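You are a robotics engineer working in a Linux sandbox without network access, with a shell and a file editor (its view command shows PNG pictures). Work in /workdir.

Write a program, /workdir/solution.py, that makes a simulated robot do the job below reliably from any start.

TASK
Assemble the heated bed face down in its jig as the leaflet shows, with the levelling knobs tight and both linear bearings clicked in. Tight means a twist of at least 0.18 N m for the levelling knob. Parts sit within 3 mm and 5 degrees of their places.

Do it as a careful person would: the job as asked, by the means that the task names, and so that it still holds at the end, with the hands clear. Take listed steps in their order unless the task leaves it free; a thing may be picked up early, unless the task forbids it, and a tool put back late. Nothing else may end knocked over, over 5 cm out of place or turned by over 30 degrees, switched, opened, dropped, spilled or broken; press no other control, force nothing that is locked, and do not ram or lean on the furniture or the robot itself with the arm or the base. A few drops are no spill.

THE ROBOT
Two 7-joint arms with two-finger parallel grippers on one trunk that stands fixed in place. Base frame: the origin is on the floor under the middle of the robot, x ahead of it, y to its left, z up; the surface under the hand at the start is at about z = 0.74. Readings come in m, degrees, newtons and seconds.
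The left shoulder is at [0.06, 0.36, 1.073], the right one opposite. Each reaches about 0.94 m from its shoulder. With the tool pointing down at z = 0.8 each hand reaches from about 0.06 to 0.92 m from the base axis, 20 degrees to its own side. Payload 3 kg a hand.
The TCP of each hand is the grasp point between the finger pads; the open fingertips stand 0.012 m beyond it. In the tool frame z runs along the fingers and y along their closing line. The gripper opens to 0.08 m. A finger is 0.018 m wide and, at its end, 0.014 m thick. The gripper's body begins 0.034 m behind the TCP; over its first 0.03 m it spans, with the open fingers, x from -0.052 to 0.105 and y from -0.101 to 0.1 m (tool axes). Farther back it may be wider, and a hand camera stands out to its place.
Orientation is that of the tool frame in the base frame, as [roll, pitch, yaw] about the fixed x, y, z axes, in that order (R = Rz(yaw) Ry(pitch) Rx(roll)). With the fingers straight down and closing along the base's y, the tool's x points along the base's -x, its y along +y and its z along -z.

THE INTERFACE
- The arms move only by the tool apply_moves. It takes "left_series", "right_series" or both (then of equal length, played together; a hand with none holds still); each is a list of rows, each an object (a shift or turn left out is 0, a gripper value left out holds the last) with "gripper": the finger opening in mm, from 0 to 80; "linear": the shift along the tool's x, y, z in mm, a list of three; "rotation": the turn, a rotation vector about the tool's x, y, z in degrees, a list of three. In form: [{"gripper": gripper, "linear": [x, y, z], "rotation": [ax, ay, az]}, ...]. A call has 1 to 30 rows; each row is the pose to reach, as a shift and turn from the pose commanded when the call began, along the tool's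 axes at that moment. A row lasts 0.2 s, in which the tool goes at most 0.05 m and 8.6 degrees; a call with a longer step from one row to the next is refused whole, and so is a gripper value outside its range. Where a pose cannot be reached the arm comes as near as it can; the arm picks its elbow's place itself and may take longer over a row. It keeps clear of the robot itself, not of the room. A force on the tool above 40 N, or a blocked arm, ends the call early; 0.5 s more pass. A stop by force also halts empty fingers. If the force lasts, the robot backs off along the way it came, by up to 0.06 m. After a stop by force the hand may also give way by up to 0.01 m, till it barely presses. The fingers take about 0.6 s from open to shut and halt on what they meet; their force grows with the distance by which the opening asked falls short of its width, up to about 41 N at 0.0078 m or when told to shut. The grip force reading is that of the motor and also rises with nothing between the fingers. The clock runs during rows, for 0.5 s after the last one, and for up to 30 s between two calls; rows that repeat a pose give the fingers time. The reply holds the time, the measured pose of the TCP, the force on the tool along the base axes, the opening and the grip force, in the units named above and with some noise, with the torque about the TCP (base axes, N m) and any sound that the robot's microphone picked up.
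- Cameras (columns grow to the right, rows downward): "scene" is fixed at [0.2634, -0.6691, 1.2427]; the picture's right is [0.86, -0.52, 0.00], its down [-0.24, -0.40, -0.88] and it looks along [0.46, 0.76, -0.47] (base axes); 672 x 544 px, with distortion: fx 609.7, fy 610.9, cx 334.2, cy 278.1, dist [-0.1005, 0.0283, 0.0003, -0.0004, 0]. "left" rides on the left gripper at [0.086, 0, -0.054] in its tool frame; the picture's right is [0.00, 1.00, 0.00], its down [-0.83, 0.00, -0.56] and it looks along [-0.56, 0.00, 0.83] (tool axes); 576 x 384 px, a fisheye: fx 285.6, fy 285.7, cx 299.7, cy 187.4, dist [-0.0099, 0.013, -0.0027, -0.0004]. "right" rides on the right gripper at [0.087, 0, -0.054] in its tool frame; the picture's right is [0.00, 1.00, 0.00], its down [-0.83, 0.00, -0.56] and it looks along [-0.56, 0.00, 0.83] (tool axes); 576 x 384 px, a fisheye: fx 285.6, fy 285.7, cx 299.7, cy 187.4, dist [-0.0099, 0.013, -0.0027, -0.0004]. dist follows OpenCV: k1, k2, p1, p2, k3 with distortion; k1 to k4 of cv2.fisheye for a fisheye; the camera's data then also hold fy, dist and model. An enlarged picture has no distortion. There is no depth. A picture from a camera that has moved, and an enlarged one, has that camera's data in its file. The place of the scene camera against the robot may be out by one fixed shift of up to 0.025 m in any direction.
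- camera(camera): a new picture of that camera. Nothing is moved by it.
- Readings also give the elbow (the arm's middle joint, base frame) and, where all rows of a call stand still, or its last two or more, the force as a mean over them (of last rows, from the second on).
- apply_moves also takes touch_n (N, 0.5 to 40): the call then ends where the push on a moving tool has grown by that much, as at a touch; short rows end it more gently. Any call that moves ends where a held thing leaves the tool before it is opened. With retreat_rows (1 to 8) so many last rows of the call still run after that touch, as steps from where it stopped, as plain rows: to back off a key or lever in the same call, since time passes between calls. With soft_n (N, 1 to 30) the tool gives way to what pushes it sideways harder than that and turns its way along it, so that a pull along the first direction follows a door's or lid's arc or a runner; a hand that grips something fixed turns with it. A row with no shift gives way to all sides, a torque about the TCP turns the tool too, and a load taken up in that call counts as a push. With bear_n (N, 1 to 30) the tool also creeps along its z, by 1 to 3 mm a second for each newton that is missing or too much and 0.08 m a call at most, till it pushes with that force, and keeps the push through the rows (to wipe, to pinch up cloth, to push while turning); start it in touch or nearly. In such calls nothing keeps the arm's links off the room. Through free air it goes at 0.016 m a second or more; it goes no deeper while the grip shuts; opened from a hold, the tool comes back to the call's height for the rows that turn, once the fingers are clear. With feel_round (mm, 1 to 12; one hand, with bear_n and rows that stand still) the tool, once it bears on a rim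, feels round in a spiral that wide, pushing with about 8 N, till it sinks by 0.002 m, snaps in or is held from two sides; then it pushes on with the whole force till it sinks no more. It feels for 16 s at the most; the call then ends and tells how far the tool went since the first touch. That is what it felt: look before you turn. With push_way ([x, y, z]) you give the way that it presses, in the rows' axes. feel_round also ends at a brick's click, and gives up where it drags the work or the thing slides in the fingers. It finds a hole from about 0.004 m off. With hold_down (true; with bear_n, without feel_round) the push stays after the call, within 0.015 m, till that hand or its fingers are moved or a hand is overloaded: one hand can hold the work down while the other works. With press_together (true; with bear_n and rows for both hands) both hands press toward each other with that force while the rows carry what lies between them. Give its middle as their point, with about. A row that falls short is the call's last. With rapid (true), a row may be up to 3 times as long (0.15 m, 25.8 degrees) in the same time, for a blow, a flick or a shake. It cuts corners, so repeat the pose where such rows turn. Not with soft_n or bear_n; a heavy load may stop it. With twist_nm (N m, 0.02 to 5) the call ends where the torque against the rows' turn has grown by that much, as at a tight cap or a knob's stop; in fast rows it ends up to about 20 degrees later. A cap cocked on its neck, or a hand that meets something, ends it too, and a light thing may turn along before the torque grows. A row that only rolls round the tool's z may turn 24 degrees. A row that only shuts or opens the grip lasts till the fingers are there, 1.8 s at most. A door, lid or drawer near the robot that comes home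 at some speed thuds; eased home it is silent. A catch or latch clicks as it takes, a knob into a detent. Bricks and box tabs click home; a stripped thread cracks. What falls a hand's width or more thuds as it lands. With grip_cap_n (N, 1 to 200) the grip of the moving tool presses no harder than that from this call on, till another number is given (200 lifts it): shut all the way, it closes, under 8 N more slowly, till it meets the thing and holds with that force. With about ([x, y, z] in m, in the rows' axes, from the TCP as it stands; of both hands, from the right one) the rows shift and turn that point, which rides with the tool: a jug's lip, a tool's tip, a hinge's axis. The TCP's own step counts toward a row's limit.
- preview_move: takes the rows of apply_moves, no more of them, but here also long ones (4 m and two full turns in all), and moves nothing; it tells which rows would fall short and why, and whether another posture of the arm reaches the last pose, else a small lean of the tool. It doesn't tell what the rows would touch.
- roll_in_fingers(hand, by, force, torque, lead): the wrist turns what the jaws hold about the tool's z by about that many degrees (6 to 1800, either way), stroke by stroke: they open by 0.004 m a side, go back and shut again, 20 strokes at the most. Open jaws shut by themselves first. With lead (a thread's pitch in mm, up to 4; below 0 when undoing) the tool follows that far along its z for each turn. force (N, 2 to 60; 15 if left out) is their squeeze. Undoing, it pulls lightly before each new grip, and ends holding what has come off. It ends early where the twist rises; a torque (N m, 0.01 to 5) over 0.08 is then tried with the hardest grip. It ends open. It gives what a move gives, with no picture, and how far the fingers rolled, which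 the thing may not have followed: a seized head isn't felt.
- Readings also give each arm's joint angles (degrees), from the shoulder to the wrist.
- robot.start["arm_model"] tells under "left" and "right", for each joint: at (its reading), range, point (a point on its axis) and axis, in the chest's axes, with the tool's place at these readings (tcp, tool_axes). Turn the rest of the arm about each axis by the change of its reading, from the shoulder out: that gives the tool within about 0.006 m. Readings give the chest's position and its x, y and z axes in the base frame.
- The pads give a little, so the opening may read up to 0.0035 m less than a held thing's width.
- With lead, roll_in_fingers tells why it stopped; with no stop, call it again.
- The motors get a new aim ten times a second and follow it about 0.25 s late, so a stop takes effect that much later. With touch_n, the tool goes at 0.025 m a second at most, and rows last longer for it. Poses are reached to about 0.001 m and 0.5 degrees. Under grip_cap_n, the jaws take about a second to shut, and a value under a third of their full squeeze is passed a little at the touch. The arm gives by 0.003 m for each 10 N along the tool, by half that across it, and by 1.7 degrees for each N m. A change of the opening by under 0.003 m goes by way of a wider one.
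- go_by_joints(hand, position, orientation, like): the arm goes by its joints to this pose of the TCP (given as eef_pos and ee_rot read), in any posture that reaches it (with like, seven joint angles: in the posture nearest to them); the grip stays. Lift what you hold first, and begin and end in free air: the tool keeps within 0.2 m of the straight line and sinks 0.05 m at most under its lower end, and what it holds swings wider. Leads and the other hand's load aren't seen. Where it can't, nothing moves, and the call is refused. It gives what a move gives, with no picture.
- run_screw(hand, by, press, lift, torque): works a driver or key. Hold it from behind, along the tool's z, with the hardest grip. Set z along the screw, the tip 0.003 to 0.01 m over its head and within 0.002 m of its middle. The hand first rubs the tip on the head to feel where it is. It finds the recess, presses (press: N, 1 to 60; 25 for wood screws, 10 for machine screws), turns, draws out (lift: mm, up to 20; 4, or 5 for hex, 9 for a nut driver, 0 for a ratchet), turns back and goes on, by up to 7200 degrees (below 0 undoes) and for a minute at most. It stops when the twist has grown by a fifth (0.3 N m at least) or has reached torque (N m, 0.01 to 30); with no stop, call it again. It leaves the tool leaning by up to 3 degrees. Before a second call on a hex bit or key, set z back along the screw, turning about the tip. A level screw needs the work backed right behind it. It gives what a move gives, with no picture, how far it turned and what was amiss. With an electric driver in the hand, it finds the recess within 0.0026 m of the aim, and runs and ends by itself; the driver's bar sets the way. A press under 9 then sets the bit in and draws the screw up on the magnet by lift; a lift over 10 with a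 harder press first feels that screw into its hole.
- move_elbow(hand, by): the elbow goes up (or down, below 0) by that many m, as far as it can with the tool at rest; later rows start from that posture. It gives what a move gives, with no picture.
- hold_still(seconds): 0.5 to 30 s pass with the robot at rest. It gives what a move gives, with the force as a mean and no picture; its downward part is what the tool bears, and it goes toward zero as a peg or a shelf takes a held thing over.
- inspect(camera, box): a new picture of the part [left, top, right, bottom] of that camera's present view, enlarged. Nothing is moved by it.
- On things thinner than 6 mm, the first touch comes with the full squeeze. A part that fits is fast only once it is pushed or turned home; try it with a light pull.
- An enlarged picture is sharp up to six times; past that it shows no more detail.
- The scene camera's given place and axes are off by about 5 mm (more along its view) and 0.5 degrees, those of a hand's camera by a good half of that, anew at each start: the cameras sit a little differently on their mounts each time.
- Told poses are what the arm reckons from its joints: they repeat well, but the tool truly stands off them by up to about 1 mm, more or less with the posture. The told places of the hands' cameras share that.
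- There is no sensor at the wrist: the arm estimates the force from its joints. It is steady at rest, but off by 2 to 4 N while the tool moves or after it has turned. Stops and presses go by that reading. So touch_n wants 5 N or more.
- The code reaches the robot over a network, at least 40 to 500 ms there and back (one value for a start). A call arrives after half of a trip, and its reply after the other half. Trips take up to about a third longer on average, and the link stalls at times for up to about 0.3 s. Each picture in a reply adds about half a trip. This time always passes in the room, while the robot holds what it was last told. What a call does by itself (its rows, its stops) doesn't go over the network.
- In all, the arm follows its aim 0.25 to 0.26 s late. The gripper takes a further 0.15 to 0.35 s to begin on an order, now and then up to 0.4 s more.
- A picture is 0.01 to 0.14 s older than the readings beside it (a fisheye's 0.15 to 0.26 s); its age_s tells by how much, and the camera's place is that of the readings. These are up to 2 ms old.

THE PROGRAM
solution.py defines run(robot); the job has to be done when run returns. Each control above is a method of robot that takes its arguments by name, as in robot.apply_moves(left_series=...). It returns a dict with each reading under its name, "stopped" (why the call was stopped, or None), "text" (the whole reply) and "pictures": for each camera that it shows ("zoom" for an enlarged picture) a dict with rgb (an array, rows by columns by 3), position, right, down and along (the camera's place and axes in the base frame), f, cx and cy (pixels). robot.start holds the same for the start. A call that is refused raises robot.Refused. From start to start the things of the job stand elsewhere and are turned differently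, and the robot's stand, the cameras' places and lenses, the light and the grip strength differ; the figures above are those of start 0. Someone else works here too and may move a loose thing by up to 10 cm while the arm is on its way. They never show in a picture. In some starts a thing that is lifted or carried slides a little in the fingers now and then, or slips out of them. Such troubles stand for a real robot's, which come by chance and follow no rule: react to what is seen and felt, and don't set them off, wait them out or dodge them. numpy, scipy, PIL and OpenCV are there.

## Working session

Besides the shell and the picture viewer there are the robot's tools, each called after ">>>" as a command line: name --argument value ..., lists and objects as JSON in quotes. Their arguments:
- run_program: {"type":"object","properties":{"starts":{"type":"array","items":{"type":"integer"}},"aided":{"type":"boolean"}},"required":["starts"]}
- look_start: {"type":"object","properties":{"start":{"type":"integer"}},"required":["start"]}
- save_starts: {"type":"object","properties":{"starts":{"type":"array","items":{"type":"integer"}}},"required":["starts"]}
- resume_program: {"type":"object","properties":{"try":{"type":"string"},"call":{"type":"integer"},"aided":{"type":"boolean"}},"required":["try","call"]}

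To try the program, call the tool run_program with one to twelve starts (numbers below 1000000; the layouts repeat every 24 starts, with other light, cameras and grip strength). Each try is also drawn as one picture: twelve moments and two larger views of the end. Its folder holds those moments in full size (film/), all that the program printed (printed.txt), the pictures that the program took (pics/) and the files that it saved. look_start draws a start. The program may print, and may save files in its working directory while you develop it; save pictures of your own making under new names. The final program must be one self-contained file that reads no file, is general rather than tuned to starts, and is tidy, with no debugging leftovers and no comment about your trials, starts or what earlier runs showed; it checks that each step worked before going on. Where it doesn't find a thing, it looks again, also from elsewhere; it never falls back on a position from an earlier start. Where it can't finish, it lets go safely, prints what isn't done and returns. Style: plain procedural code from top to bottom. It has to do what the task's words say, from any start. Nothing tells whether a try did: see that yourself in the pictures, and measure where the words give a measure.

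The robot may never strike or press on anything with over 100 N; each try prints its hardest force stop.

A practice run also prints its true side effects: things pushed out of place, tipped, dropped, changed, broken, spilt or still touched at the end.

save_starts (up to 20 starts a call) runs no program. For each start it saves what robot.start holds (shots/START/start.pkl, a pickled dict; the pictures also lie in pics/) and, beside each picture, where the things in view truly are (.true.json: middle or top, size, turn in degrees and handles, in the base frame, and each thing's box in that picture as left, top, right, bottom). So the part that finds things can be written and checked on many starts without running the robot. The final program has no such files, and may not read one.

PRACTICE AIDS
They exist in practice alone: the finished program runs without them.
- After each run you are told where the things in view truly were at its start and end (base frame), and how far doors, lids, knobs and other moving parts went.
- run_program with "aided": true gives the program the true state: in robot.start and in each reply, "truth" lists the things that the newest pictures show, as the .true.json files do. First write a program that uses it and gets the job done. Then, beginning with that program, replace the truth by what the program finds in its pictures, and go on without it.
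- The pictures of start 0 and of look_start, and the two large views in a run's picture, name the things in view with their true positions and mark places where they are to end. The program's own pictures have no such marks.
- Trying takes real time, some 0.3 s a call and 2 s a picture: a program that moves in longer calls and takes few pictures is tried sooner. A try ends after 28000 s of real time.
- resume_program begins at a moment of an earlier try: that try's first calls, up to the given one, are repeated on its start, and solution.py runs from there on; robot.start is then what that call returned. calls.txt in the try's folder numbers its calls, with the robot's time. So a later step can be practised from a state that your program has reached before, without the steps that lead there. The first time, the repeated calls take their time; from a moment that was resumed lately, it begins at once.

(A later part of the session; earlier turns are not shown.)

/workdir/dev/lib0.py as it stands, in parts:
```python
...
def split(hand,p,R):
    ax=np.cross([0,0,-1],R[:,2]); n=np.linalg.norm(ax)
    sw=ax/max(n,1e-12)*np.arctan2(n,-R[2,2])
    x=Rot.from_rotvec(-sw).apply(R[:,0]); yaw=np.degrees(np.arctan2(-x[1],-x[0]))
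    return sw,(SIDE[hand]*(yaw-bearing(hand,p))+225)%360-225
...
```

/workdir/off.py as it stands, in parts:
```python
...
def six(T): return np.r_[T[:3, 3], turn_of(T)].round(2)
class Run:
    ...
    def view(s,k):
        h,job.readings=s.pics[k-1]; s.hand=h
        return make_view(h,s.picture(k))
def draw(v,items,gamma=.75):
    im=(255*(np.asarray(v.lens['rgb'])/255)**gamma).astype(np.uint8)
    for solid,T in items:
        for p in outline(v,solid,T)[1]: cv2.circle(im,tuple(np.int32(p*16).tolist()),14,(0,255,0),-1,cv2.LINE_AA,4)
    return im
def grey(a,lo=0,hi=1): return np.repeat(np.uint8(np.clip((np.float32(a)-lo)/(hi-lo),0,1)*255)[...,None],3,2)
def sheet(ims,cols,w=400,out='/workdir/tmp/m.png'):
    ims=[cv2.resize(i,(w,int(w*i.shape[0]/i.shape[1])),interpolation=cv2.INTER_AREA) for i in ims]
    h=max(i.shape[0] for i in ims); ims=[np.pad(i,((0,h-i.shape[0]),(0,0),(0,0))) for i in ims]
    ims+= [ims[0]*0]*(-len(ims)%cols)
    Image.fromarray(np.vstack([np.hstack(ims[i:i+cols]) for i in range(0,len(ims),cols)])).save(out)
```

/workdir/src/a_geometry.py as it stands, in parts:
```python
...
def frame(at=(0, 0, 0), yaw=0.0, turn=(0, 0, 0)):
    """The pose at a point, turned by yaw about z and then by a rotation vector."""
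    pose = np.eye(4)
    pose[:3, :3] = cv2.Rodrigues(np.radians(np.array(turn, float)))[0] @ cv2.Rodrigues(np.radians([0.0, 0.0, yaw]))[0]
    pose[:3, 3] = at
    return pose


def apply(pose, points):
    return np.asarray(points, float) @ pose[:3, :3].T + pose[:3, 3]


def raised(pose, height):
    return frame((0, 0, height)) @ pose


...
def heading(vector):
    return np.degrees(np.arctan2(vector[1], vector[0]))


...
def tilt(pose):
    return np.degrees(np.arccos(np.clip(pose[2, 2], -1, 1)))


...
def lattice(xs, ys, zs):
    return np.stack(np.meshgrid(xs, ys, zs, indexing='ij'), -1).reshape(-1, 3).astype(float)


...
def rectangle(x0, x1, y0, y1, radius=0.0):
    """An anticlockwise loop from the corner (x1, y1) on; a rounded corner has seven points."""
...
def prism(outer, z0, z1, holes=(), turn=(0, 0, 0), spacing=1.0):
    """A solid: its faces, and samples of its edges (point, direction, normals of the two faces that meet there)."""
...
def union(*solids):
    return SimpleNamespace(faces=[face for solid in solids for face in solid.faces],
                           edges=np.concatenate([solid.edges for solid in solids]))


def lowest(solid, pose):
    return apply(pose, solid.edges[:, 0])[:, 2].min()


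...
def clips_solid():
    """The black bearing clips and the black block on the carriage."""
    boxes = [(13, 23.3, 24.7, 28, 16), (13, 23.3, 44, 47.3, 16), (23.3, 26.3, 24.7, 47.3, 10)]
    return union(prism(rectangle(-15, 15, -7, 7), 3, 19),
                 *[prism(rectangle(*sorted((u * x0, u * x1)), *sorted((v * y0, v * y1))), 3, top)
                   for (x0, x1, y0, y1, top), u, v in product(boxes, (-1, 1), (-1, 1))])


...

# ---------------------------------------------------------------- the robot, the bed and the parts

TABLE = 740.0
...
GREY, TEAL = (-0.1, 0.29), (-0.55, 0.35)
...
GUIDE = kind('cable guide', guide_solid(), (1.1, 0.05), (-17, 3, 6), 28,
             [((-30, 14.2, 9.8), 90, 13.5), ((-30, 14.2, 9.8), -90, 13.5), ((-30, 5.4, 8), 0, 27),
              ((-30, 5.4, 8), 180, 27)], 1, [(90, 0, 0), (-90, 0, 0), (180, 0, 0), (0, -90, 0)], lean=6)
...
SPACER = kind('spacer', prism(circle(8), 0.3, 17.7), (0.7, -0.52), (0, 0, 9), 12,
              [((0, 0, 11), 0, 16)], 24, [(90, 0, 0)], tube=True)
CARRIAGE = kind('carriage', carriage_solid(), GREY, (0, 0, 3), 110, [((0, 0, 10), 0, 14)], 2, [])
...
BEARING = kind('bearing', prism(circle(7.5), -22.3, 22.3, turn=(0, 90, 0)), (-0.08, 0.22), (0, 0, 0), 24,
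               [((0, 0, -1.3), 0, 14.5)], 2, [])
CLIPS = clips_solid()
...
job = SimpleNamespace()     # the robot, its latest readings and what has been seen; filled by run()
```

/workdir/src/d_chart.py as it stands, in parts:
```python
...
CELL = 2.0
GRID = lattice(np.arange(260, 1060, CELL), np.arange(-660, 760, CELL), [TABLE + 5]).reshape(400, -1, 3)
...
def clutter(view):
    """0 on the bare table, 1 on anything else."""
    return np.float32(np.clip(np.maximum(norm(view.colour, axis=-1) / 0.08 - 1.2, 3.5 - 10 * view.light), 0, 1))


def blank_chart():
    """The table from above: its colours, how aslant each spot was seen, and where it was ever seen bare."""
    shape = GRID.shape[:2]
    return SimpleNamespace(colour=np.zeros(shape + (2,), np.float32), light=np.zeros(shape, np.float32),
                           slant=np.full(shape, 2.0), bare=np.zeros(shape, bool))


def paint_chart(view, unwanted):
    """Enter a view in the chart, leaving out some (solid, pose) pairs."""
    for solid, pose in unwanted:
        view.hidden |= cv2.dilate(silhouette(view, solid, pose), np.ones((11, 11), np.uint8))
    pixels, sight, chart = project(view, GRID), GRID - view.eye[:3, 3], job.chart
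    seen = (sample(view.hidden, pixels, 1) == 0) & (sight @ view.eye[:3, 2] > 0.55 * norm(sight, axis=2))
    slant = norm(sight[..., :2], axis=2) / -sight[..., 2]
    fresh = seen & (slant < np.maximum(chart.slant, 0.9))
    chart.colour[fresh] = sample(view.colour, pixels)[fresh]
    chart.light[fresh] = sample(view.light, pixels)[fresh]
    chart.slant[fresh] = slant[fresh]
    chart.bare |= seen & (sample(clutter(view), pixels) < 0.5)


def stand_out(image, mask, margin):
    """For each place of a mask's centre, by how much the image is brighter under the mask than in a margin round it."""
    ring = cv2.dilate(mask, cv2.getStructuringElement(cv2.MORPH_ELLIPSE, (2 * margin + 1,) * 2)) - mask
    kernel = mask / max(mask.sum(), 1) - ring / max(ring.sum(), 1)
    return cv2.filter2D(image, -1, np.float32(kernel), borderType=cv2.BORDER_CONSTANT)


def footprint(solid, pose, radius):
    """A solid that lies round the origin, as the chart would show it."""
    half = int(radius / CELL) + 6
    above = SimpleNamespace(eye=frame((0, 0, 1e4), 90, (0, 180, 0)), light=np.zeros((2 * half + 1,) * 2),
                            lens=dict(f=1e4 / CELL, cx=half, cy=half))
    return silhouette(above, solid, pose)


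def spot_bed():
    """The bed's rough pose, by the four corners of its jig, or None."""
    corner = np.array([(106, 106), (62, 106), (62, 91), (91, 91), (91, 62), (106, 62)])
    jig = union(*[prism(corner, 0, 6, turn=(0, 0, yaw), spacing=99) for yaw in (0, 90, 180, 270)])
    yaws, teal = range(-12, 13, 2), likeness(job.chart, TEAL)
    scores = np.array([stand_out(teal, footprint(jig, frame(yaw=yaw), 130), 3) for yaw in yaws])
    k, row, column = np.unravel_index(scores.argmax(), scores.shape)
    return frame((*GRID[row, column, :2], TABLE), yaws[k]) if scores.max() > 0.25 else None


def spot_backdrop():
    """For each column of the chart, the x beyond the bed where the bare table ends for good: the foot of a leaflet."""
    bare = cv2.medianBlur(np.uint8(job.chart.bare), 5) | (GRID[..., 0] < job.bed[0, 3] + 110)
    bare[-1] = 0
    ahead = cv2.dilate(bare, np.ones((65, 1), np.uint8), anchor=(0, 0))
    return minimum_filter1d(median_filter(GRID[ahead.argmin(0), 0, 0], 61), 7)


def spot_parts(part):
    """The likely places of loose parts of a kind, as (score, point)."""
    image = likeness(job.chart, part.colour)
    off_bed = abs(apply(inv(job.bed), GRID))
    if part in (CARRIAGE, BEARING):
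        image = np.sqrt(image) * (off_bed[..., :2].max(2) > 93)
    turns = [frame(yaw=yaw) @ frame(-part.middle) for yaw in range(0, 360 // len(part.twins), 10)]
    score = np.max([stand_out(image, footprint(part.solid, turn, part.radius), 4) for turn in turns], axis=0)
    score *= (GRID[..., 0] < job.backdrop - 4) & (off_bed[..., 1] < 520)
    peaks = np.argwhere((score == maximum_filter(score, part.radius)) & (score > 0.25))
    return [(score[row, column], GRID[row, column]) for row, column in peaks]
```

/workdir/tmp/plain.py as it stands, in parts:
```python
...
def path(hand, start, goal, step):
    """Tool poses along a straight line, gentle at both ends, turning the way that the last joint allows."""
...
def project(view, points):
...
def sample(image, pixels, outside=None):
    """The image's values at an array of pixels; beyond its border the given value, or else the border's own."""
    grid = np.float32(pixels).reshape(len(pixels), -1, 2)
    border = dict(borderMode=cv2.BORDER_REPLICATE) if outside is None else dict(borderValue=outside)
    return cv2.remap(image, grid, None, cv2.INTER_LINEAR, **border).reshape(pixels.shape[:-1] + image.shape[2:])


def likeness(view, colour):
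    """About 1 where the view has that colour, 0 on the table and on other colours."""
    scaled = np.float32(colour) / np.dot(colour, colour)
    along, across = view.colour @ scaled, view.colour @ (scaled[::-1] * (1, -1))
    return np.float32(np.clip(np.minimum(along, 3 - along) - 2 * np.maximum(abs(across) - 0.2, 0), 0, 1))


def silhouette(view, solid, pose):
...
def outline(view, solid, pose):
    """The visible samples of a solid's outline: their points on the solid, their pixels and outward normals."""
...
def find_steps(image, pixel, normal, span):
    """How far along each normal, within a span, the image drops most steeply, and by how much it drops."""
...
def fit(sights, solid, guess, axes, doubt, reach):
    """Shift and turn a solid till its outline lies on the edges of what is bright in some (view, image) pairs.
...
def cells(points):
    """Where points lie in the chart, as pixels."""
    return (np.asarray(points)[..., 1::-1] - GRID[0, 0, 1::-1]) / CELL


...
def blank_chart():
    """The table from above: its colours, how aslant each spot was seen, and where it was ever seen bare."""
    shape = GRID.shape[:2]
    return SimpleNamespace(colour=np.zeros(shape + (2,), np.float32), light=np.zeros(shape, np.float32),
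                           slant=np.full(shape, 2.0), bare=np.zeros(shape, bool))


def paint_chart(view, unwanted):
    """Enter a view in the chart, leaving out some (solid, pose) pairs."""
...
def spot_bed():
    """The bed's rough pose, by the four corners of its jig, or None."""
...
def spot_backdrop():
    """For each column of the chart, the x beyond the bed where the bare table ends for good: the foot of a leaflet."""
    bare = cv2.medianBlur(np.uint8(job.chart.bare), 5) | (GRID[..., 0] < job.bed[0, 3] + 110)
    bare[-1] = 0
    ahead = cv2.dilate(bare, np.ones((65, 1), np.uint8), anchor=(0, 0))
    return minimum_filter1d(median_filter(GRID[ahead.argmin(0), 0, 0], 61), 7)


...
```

View /workdir/tmp/m.png

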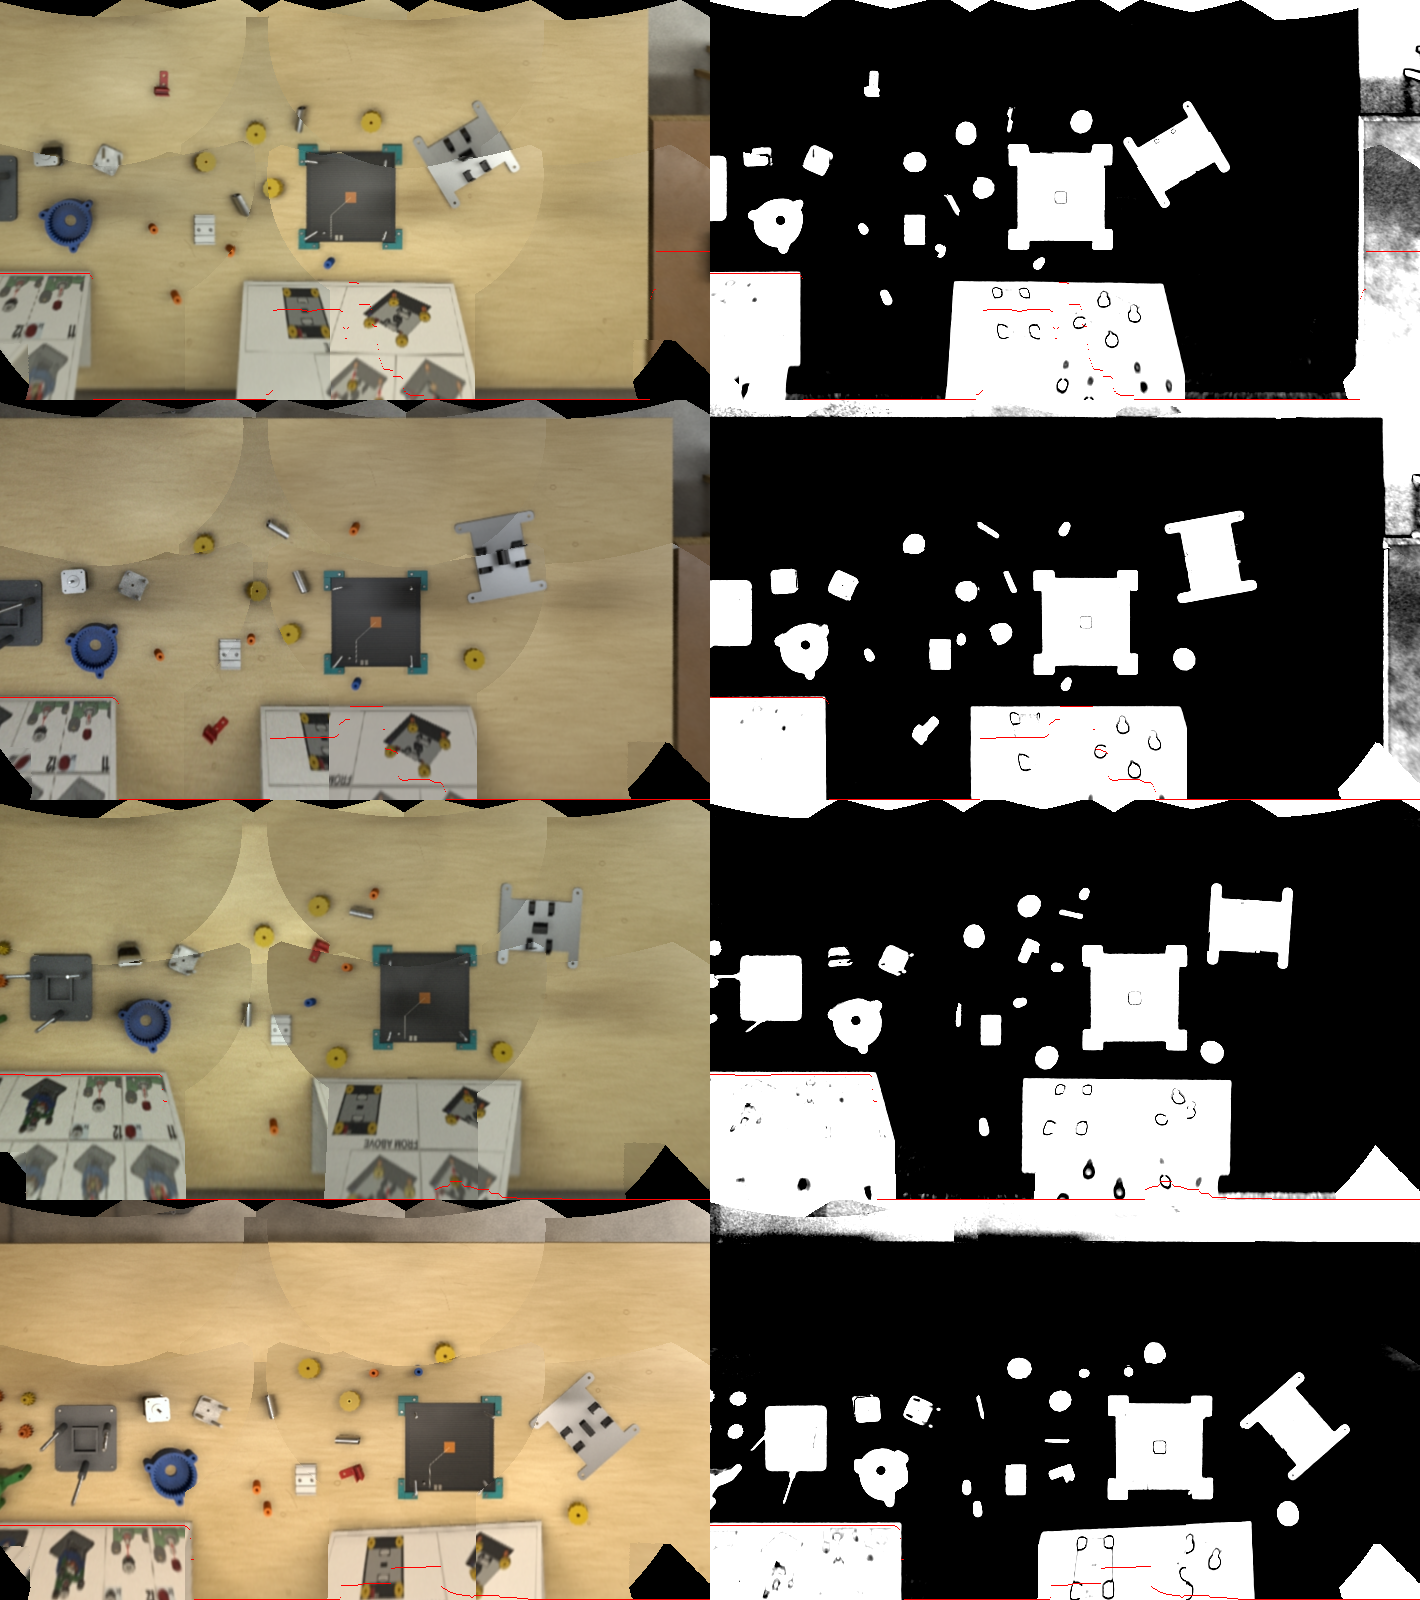

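```bash
cd /workdir && python3 - <<'E'
s=open('src/d_chart.py').read()
s=s.replace('''    bare = cv2.medianBlur(np.uint8(job.chart.bare), 5) | (GRID[..., 0] < job.bed[0, 3] + 110)
    bare[-1] = 0
''','''    patches = cv2.connectedComponents(np.uint8(job.chart.bare | (GRID[..., 0] < job.bed[0, 3] + 110)))[1]
    bare = np.uint8(patches == patches[0, 0])
    bare[-1] = 0
''')
s=s.replace("chart.bare |= seen & (sample(clutter(view), pixels) < 0.5)","chart.bare |= seen & (median_filter(sample(clutter(view), pixels), 5) < 0.5)")
s=s.replace("median_filter(sample(clutter(view), pixels), 5)","cv2.medianBlur(sample(clutter(view), pixels), 5)")
s=s.replace("kernel = mask / max(mask.sum(), 1) - ring / max(ring.sum(), 1)","kernel = mask / max(mask.sum(), 1) - 2 * ring / max(ring.sum(), 1)")
s=s.replace("part.radius), 4) for turn","part.radius), 6) for turn").replace("int(radius / CELL) + 6","int(radius / CELL) + 8")
s=s.replace("(score > 0.25))","(score > 0.15))").replace("scores.max() > 0.25","scores.max() > 0.15")
open('src/d_chart.py','w').write(s)
E
cat > src/e_locate.py <<'E'


# ---------------------------------------------------------------- locating things closely

def match(view, part, spot, floors):
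    """The best of the ways in which a part may lie near a spot on one of some floors: its score and rough pose."""
    image = cv2.resize(likeness(view, part.colour), None, fx=0.25, fy=0.25, interpolation=cv2.INTER_AREA)
    lens = dict(f=view.lens['f'] / 4, cx=(view.lens['cx'] - 1.5) / 4, cy=(view.lens['cy'] - 1.5) / 4)
    small, eye, best = SimpleNamespace(eye=view.eye, lens=lens, light=image), view.eye[:3, 3], (-9.0, None)
    for floor, rest, yaw in product(floors, part.rests, range(0, 360, 10)):
        pose = frame(spot, yaw) @ frame(turn=rest) @ frame(-part.middle)
        pose = raised(pose, floor - lowest(part.solid, pose))
        for _ in range(2):
            scores = stand_out(image, silhouette(small, part.solid, pose), 6)
            shift = np.array(cv2.minMaxLoc(scores)[3]) - np.array(image.shape[::-1]) // 2
            middle = apply(pose, part.middle)
            ray = view.eye[:3, :3] @ np.r_[project(small, middle) + shift - (lens['cx'], lens['cy']), lens['f']]
            pose = frame(eye + ray * (middle - eye)[2] / min(ray[2], -1) - middle) @ pose
        best = max(best, (scores.max(), pose), key=lambda rated: rated[0])
    return best
E
python3 tmp/s1.py | grep -v 'false  0'
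cat > tmp/s2.py <<'E'
import sys,time; sys.path.insert(0,'/workdir')
from off import *
NM={'cable guide':GUIDE,'bed carriage':CARRIAGE,'linear bearing':BEARING}
ims=[]
for n in (25,27,4,5,9,34):
    R=Run(f'012_start{n}')
    for l in open(R.dir+'/trace.txt'):
        m=re.match(r'TRUE (\d+) ([a-z ]+) \[(.*)\] (.*)',l)
        if not m: continue
        P=NM[m[2]]; p=np.array(m[3].split(),float); v=R.view(int(m[1])); t=time.time()
        s,G=match(v,P,p+(6,-5,0),[TABLE])
        T,q=fit([(v,likeness(v,P.colour))],P.solid,G,frame(apply(G,P.middle)),(3,3,.5,0,0,8),40)
        c=(-13.9,5.3,7) if P is GUIDE else P.middle
        print(n,P.name,'%.2f'%s,(apply(G,c)-p)[:2],round((heading(G[:3,0])-float(m[4])+90)%180-90),'fit %.2f'%q,(apply(T,c)-p)[:2],round((heading(T[:3,0])-float(m[4])+90)%180-90,1),round(tilt(T)),'%.1fs'%(time.time()-t))
        if P is CARRIAGE:
            T2,q=fit([(v,-np.log(v.light+.1))],CLIPS,T,T,(3,3,3,3,3,3),16); print('     clips',six(inv(T)@T2),q); ims.append(draw(v,[(P.solid,T),(CLIPS,T2)]))
        else: ims.append(draw(v,[(P.solid,G if P is BEARING else T)]))
sheet(ims,6,270)
E
python3 tmp/s2.py
```

```text
25 [652.  40. 740.   0.   0.   0.] 0.9 ['0.68', '0.55']
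    spacer 3 0.64 0.58 0.51 | false 0.26@[2 0] 1
    bearing 2 0.53 0.49 | false 0.32@[  88 -292] 0.31@[ 398 -444] 15
27 [704. 188. 740.   0.   0.   0.] 0.8 ['0.59', '0.59']
    spacer 3 0.65 0.61 0.59 | false 0.34@[0 2] 1
    carriage 1 0.56 | false 0.22@[-394  490] 0.22@[-406  186] 2
    bearing 2 0.65 0.21 | false 0.30@[-18 308] 0.28@[-26 164] 0.26@[-418 -468] 15
4 [704.  90. 740.   0.   0.   0.] 0.8 ['0.68', '0.61']
    spacer 3 0.64 0.64 0.55 | false 0.31@[0 2] 1
    carriage 1 0.66 | false 0.19@[-406  286] 1
    bearing 2 0.73 0.31 | false 0.35@[-418  212] 0.30@[-50 206] 13
5 [654. 188. 740.   0.   0.   0.] 0.8 ['0.61', '0.62']
    spacer 3 0.63 0.60 0.46 | false 0.36@[2 0] 1
    knob 4 0.74 0.68 0.63 0.57 | false 0.19@[ 256 -110] 0.19@[ 256 -108] 88
    bearing 2 0.35 0.33 | false 0.38@[396 380] 0.31@[ 396 -440] 15
9 [754. 238. 740.   0.   0.   0.] 0.8 ['0.58', '0.58']
    spacer 3 0.60 0.56 0.51 | false 0.39@[0 0] 1
    carriage 1 0.58 | false 0.32@[226 140] 0.30@[-444  440] 5
    bearing 2 0.43 0.29 | false 0.32@[  88 -288] 0.22@[  42 -286] 12
34 [704. 188. 740.   0.   0.   0.] 0.7 ['0.58', '0.63']
    spacer 3 0.57 0.57 0.55 | false 0.32@[0 2] 1
    carriage 1 0.67 | false 0.24@[-394  490] 0.19@[-410  186] 3
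    bearing 2 0.74 0.57 | false 0.32@[  88 -290] 0.32@[-414  404] 11
25 cable guide 0.66 [ 0.55 -0.35] 2 fit 0.96 [ 0.51 -0.05] 0.0 0 1.1s
25 bearing 0.46 [-0.15  2.11] 1 fit 0.36 [-1.09  3.35] -0.3 0 0.2s
25 bearing 0.53 [74.34 31.49] -68 fit 0.63 [74.95 35.19] -74.3 0 0.2s
25 carriage 0.83 [ 0.93 -1.5 ] -1 fit 0.98 [-0.12 -0.08] 0.2 0 0.3s
     clips [-0.49 -0.07 -0.59 -1.18  0.16  0.02] 0.79585326953748
27 cable guide 0.71 [ 1.41 -0.07] 3 fit 0.99 [ 1.02 -0.05] 0.8 0 1.0s
27 carriage 0.76 [-0.47  1.9 ] 3 fit 0.98 [0.85 0.62] -0.1 0 0.2s
     clips [ 0.1  -0.59 -1.34 -1.57 -0.28 -0.09] 0.8752107925801011
27 bearing 0.47 [ 0.8  -0.36] 4 fit 0.39 [ 2.12 -3.28] 0.0 0 0.2s
27 bearing 0.50 [ 1.   -1.92] 6 fit 0.41 [ 1.36 -4.62] 0.6 0 0.2s
4 cable guide 0.80 [ 0.08 -0.09] 4 fit 0.98 [0.45 0.43] 0.1 0 1.1s
4 bearing 0.49 [-0.11  2.29] -3 fit 0.36 [-0.16  4.57] -1.4 0 0.2s
4 bearing 0.50 [2.98 0.4 ] 2 fit 0.36 [ 3.72 -0.7 ] -0.6 0 0.2s
4 carriage 0.87 [0.61 0.37] 0 fit 1.00 [-0.26  0.66] 0.4 0 0.3s
     clips [ 0.23 -0.03  1.4  -1.06 -0.08 -0.35] 0.7808219178082192
5 cable guide 0.60 [0.21 0.07] 4 fit 0.98 [0.11 0.59] -0.4 0 1.1s
5 bearing 0.54 [2.26 0.38] 1 fit 0.43 [ 0.22 -0.45] -0.2 0 0.2s
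5 carriage 0.71 [ 2.53 -0.28] 4 fit 0.99 [ 0.75 -0.65] 0.2 0 0.2s
     clips [ 0.15 -0.26 -1.24 -1.7  -0.41  0.08] 0.8412162162162162
5 bearing 0.48 [ 4.03 -2.64] 2 fit 0.46 [ 6.05 -4.39] -0.7 0 0.2s
9 bearing 0.46 [0.44 1.16] 6 fit 0.40 [-0.69 -0.21] 0.1 0 0.2s
9 cable guide 0.76 [-0.66  1.33] -1 fit 0.97 [-0.21  0.89] -0.6 0 1.1s
9 carriage 0.75 [-0.59 -1.24] -2 fit 0.98 [ 0.33 -0.18] -0.5 0 0.3s
     clips [ 0.4   0.09  0.42 -1.39 -0.02 -0.4 ] 0.8051750380517504
9 bearing 0.47 [ 1.74 -0.37] -7 fit 0.25 [ 1.91 -0.41] -13.3 0 0.2s
34 cable guide 0.67 [1.2  0.93] 3 fit 0.99 [1.   0.78] -0.2 0 1.1s
34 carriage 0.84 [-0.36 -0.83] -2 fit 0.98 [0.26 0.49] 0.1 0 0.3s
     clips [-0.07 -0.26 -0.94 -1.76  0.14 -0.13] 0.9058823529411765
34 bearing 0.54 [ 3.07 -0.42] 5 fit 0.21 [ 3.12 -0.94] 11.9 0 0.2s
34 bearing 0.59 [ 3.39 -0.28] -6 fit 0.47 [2.01 0.41] -1.6 0 0.2s
```

View /workdir/tmp/m.png

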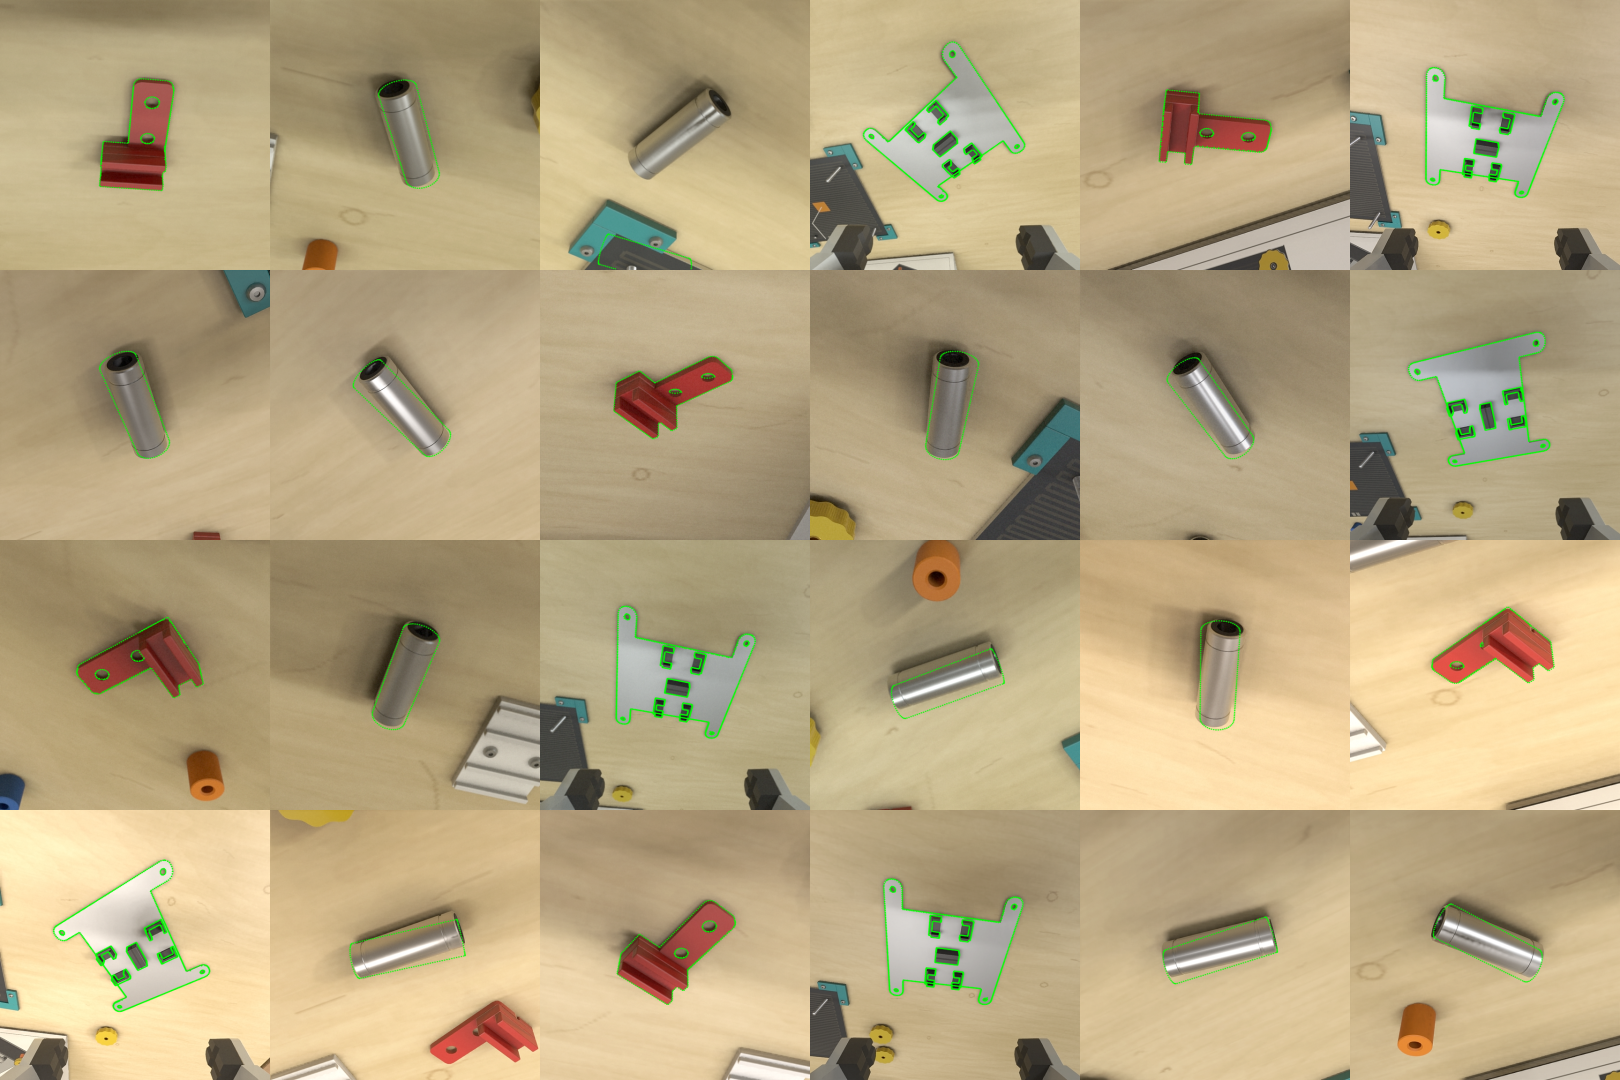

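```bash
cd /workdir && cat > tmp/s3.py <<'E'
import sys,time; sys.path.insert(0,'/workdir')
from off import *
def clips(p):
    bx,by,bz,x0,x1,x2,yi,yo,ye,h1,h2=p
    boxes = [(x0, x1, 36-yo, 36-yi, h1), (x0, x1, 36+yi, 36+yo, h1), (x1, x2, 36-ye, 36+ye, h2)]
    return union(prism(rectangle(-bx, bx, -by, by), 3, bz),*[prism(rectangle(*sorted((u * a, u * b)), *sorted((v * c, v * d))), 3, top) for (a, b, c, d, top), u, v in product(boxes, (-1, 1), (-1, 1))])
V=[]
for n in (25,27,4,5,9,34):
    R=Run(f'012_start{n}')
    for l in open(R.dir+'/trace.txt'):
        m=re.match(r'TRUE (\d+) (bed carriage) \[(.*)\] (.*)',l)
        if m:
            v=R.view(int(m[1])); G=frame(np.array(m[3].split(),float)*(1,1,0)+(0,0,740),float(m[4]))
            V.append((v,fit([(v,likeness(v,GREY))],CARRIAGE.solid,G,G,(3,3,.5,0,0,3),16)[0]))
def cost(p):
    S=clips(p); c=0
    for v,T in V:
        _,px,nm=outline(v,S,T); m,d=find_steps(-np.log(v.light+.1),px,nm,4); c+=np.minimum(np.where(d>.05,abs(m),3),3).mean()
    return c/len(V)
p=np.array([15,7,19,13,23.3,26.3,8,11.3,11.3,16,10.]); c=cost(p); print(c)
for st in (1,.5,.5,.25,.25):
    for i in range(len(p)):
        for s in (-st,st):
            q=p.copy(); q[i]+=s; d=cost(q)
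            if d<c: p,c=q,d; break
print(p,c)
for v,T in V:
    T2,q=fit([(v,-np.log(v.light+.1))],clips(p),T,T,(3,3,3,3,3,3),16); print(six(inv(T)@T2),q)
for n in (25,27,4,5,9,34):
    R=Run(f'012_start{n}'); job.chart=blank_chart()
    for k in range(1,len(R.pics)+1):
        h,rd=R.pics[k-1]
        if 'zoom' in R.files[k-1] or rd[h+'_eef_pos'][2]<.99: continue
        paint_chart(R.view(k),[])
    job.bed=spot_bed(); b=spot_backdrop(); j=int(cells(job.bed[:3,3])[0]); print(n,(b[j-130:j+115:10]-job.bed[0,3]).astype(int))
    if n in (5,9): V.append(grey(job.chart.bare))
sheet(V[-2:],2,600)
E
python3 tmp/s3.py
```

```text
1.3069042546597247
[14.75  6.5  18.75 13.25 22.55 25.8   8.75  9.55  9.8  14.    9.25] 0.8997973937281012
[-0.    0.29 -0.3   0.33 -0.01  0.21] 0.8378378378378378
[ 0.03  0.25  0.39 -0.   -0.13 -0.07] 0.8677839851024208
[ 0.14 -0.07  0.01  0.22  0.37  0.01] 0.778534923339012
[-0.12  0.17 -0.31  0.41  0.04 -0.05] 0.8677839851024208
[-0.21  0.06 -0.63 -0.38 -0.16  0.09] 0.7885615251299827
[-0.02  0.55  0.83 -0.24 -0.25 -0.03] 0.8841121495327103
25 [406 406 196 172 172 172 172 172 172 172 172 172 172 172 172 172 172 174 174 174 174 174 174 176 406]
27 [140 140 138 136 136 136 134 134 132 132 130 130 130 128 128 126 126 126 126 126 354 354 354 354 354]
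4 [354 354 170 170 168 168 168 168 168 168 168 168 168 168 168 168 168 168 168 168 168 170 170 354 354]
5 [404 404 404 404 404 404 404 404 404 172 172 172 172 172 172 172 172 172 172 174 232 400 400 402 402]
9 [304 304 178 178 176 176 174 172 172 172 170 170 166 166 166 164 164 164 164 164 242 254 262 304 304]
34 [354 354 174 174 174 174 172 172 172 170 170 170 170 170 170 170 170 170 170 170 172 172 310 354 354]
```

View /workdir/tmp/m.png

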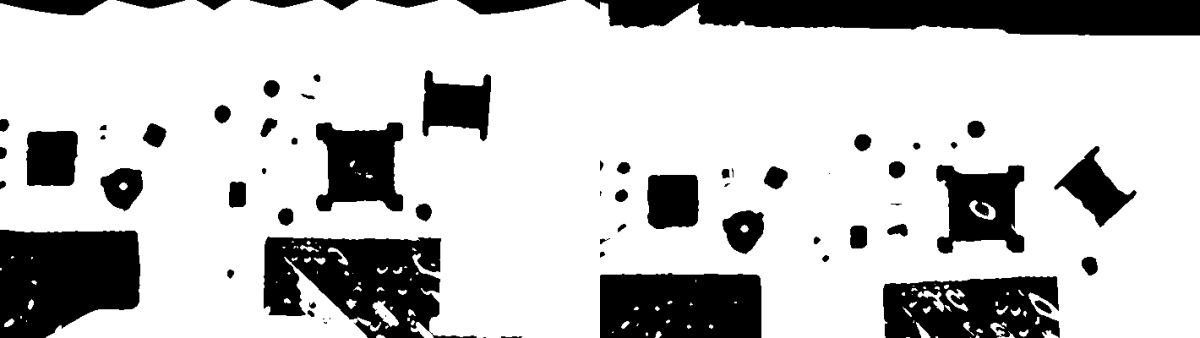

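```bash
cd /workdir
python3 - <<'E'
s=open('src/a_geometry.py').read()
s=s.replace("boxes = [(13, 23.3, 24.7, 28, 16), (13, 23.3, 44, 47.3, 16), (23.3, 26.3, 24.7, 47.3, 10)]","boxes = [(13, 23, 25.2, 28.2, 14.5), (13, 23, 43.8, 46.8, 14.5), (23, 26, 25.4, 46.6, 9.5)]")
s=s.replace('''# ---------------------------------------------------------------- the robot, the bed''','''def hand_points(gap):
    """The points of the fingertips, the gripper's body and the camera that would touch something first."""
    across = np.linspace(-101, 101, 11)
    return np.r_[lattice([-9, -3, 3, 9], np.outer((-1, 1), gap / 2 + np.array([-2, 2, 6, 10, 14])).ravel(), [12]),
                 lattice([-25, 25], across, [-34]), lattice([-53, 35], across, [-46]),
                 lattice([70, 103], [-20, 0, 20], [-52])]


# ---------------------------------------------------------------- the robot, the bed''')
open('src/a_geometry.py','w').write(s)

s=open('src/d_chart.py').read()
s=s.replace("and where it was ever seen bare","and votes on whether it is bare").replace("bare=np.zeros(shape, bool)","bare=np.zeros(shape)")
s=s.replace("chart.bare |= seen & (cv2.medianBlur(sample(clutter(view), pixels), 5) < 0.5)","chart.bare += (seen & (slant < 2)) * (0.6 - cv2.medianBlur(sample(clutter(view), pixels), 5))")
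s=s.replace("np.uint8(job.chart.bare | (GRID","np.uint8((job.chart.bare > 0) | (GRID")
i=s.index('def spot_parts')
s=s[:i]+'''def spot_parts(part):
    """The likely places of loose parts of a kind, as (score, point)."""
    image = likeness(job.chart, part.colour)
    off_bed = abs(apply(inv(job.bed), GRID))
    image *= off_bed[..., :2].max(2) > (93 if part in (CARRIAGE, BEARING) else 13 if part is SPACER else 0)
    if part is BEARING:     # its sides mirror the table, which leaves a narrow grey streak
        image = np.sqrt(cv2.morphologyEx(image, cv2.MORPH_TOPHAT, np.ones((10, 10), np.uint8)))
    turns = [frame(yaw=yaw) @ frame(-part.middle) for yaw in range(0, 360 // len(part.twins), 10)]
    score = np.max([stand_out(image, footprint(part.solid, turn, part.radius), 6) for turn in turns], axis=0)
    score *= (GRID[..., 0] < np.minimum(job.backdrop, 1020) - 4) & (off_bed[..., 1] < 510)
    peaks = np.argwhere((score == maximum_filter(score, part.radius)) & (score > 0.12))
    return [(score[row, column], GRID[row, column]) for row, column in peaks]
'''
open('src/d_chart.py','w').write(s)
E
python3 tmp/s1.py | grep -v 'false  0'; sed -i '/^for st in/,/^print(p,c)/d' tmp/s3.py; python3 tmp/s3.py | tail -6
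```

```text
25 [652.  40. 740.   0.   0.   0.] 0.8 ['0.68', '0.55']
    carriage 1 0.74 | false 0.14@[  54 -262] 1
27 [704. 188. 740.   0.   0.   0.] 0.7 ['0.59', '0.59']
    carriage 1 0.68 | false 0.23@[-394  490] 0.19@[-408  190] 3
4 [704.  90. 740.   0.   0.   0.] 0.7 ['0.68', '0.61']
    short spacer 1 0.66 | false 0.13@[ -68 -146] 1
    carriage 1 0.80 | false 0.15@[-412  282] 0.13@[  40 -254] 3
5 [654. 188. 740.   0.   0.   0.] 0.7 ['0.61', '0.62']
    carriage 1 0.64 | false 0.14@[  34 -322] 1
9 [754. 238. 740.   0.   0.   0.] 0.7 ['0.58', '0.58']
    carriage 1 0.77 | false 0.38@[-444  440] 0.27@[-444  150] 5
34 [704. 188. 740.   0.   0.   0.] 0.7 ['0.58', '0.63']
    short spacer 1 0.58 | false 0.13@[  90 -160] 0.12@[  68 -176] 2
    carriage 1 0.78 | false 0.19@[-394  490] 0.16@[-412  190] 3
25 [406 406 180 170 170 170 170 170 170 170 170 170 172 172 172 172 172 172 174 174 174 174 174 174 252]
27 [138 138 136 136 134 134 134 132 132 130 130 130 128 128 126 126 126 126 126 126 354 354 354 354 354]
4 [354 354 168 168 168 168 168 168 168 168 168 168 168 168 168 168 168 168 168 168 168 168 168 206 354]
5 [404 404 164 164 164 164 164 164 164 164 164 164 164 164 164 164 166 166 166 166 166 166 166 392 392]
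9 [304 304 170 168 168 166 164 164 162 162 160 160 158 158 158 156 154 154 154 152 152 152 152 304 304]
34 [354 354 172 172 170 170 170 170 170 170 170 170 170 170 170 170 170 170 170 170 170 170 170 354 354]/workdir/tmp/plain.py:496: RuntimeWarning: invalid value encountered in sqrt
  image = np.sqrt(cv2.morphologyEx(image, cv2.MORPH_TOPHAT, np.ones((10, 10), np.uint8)))
```

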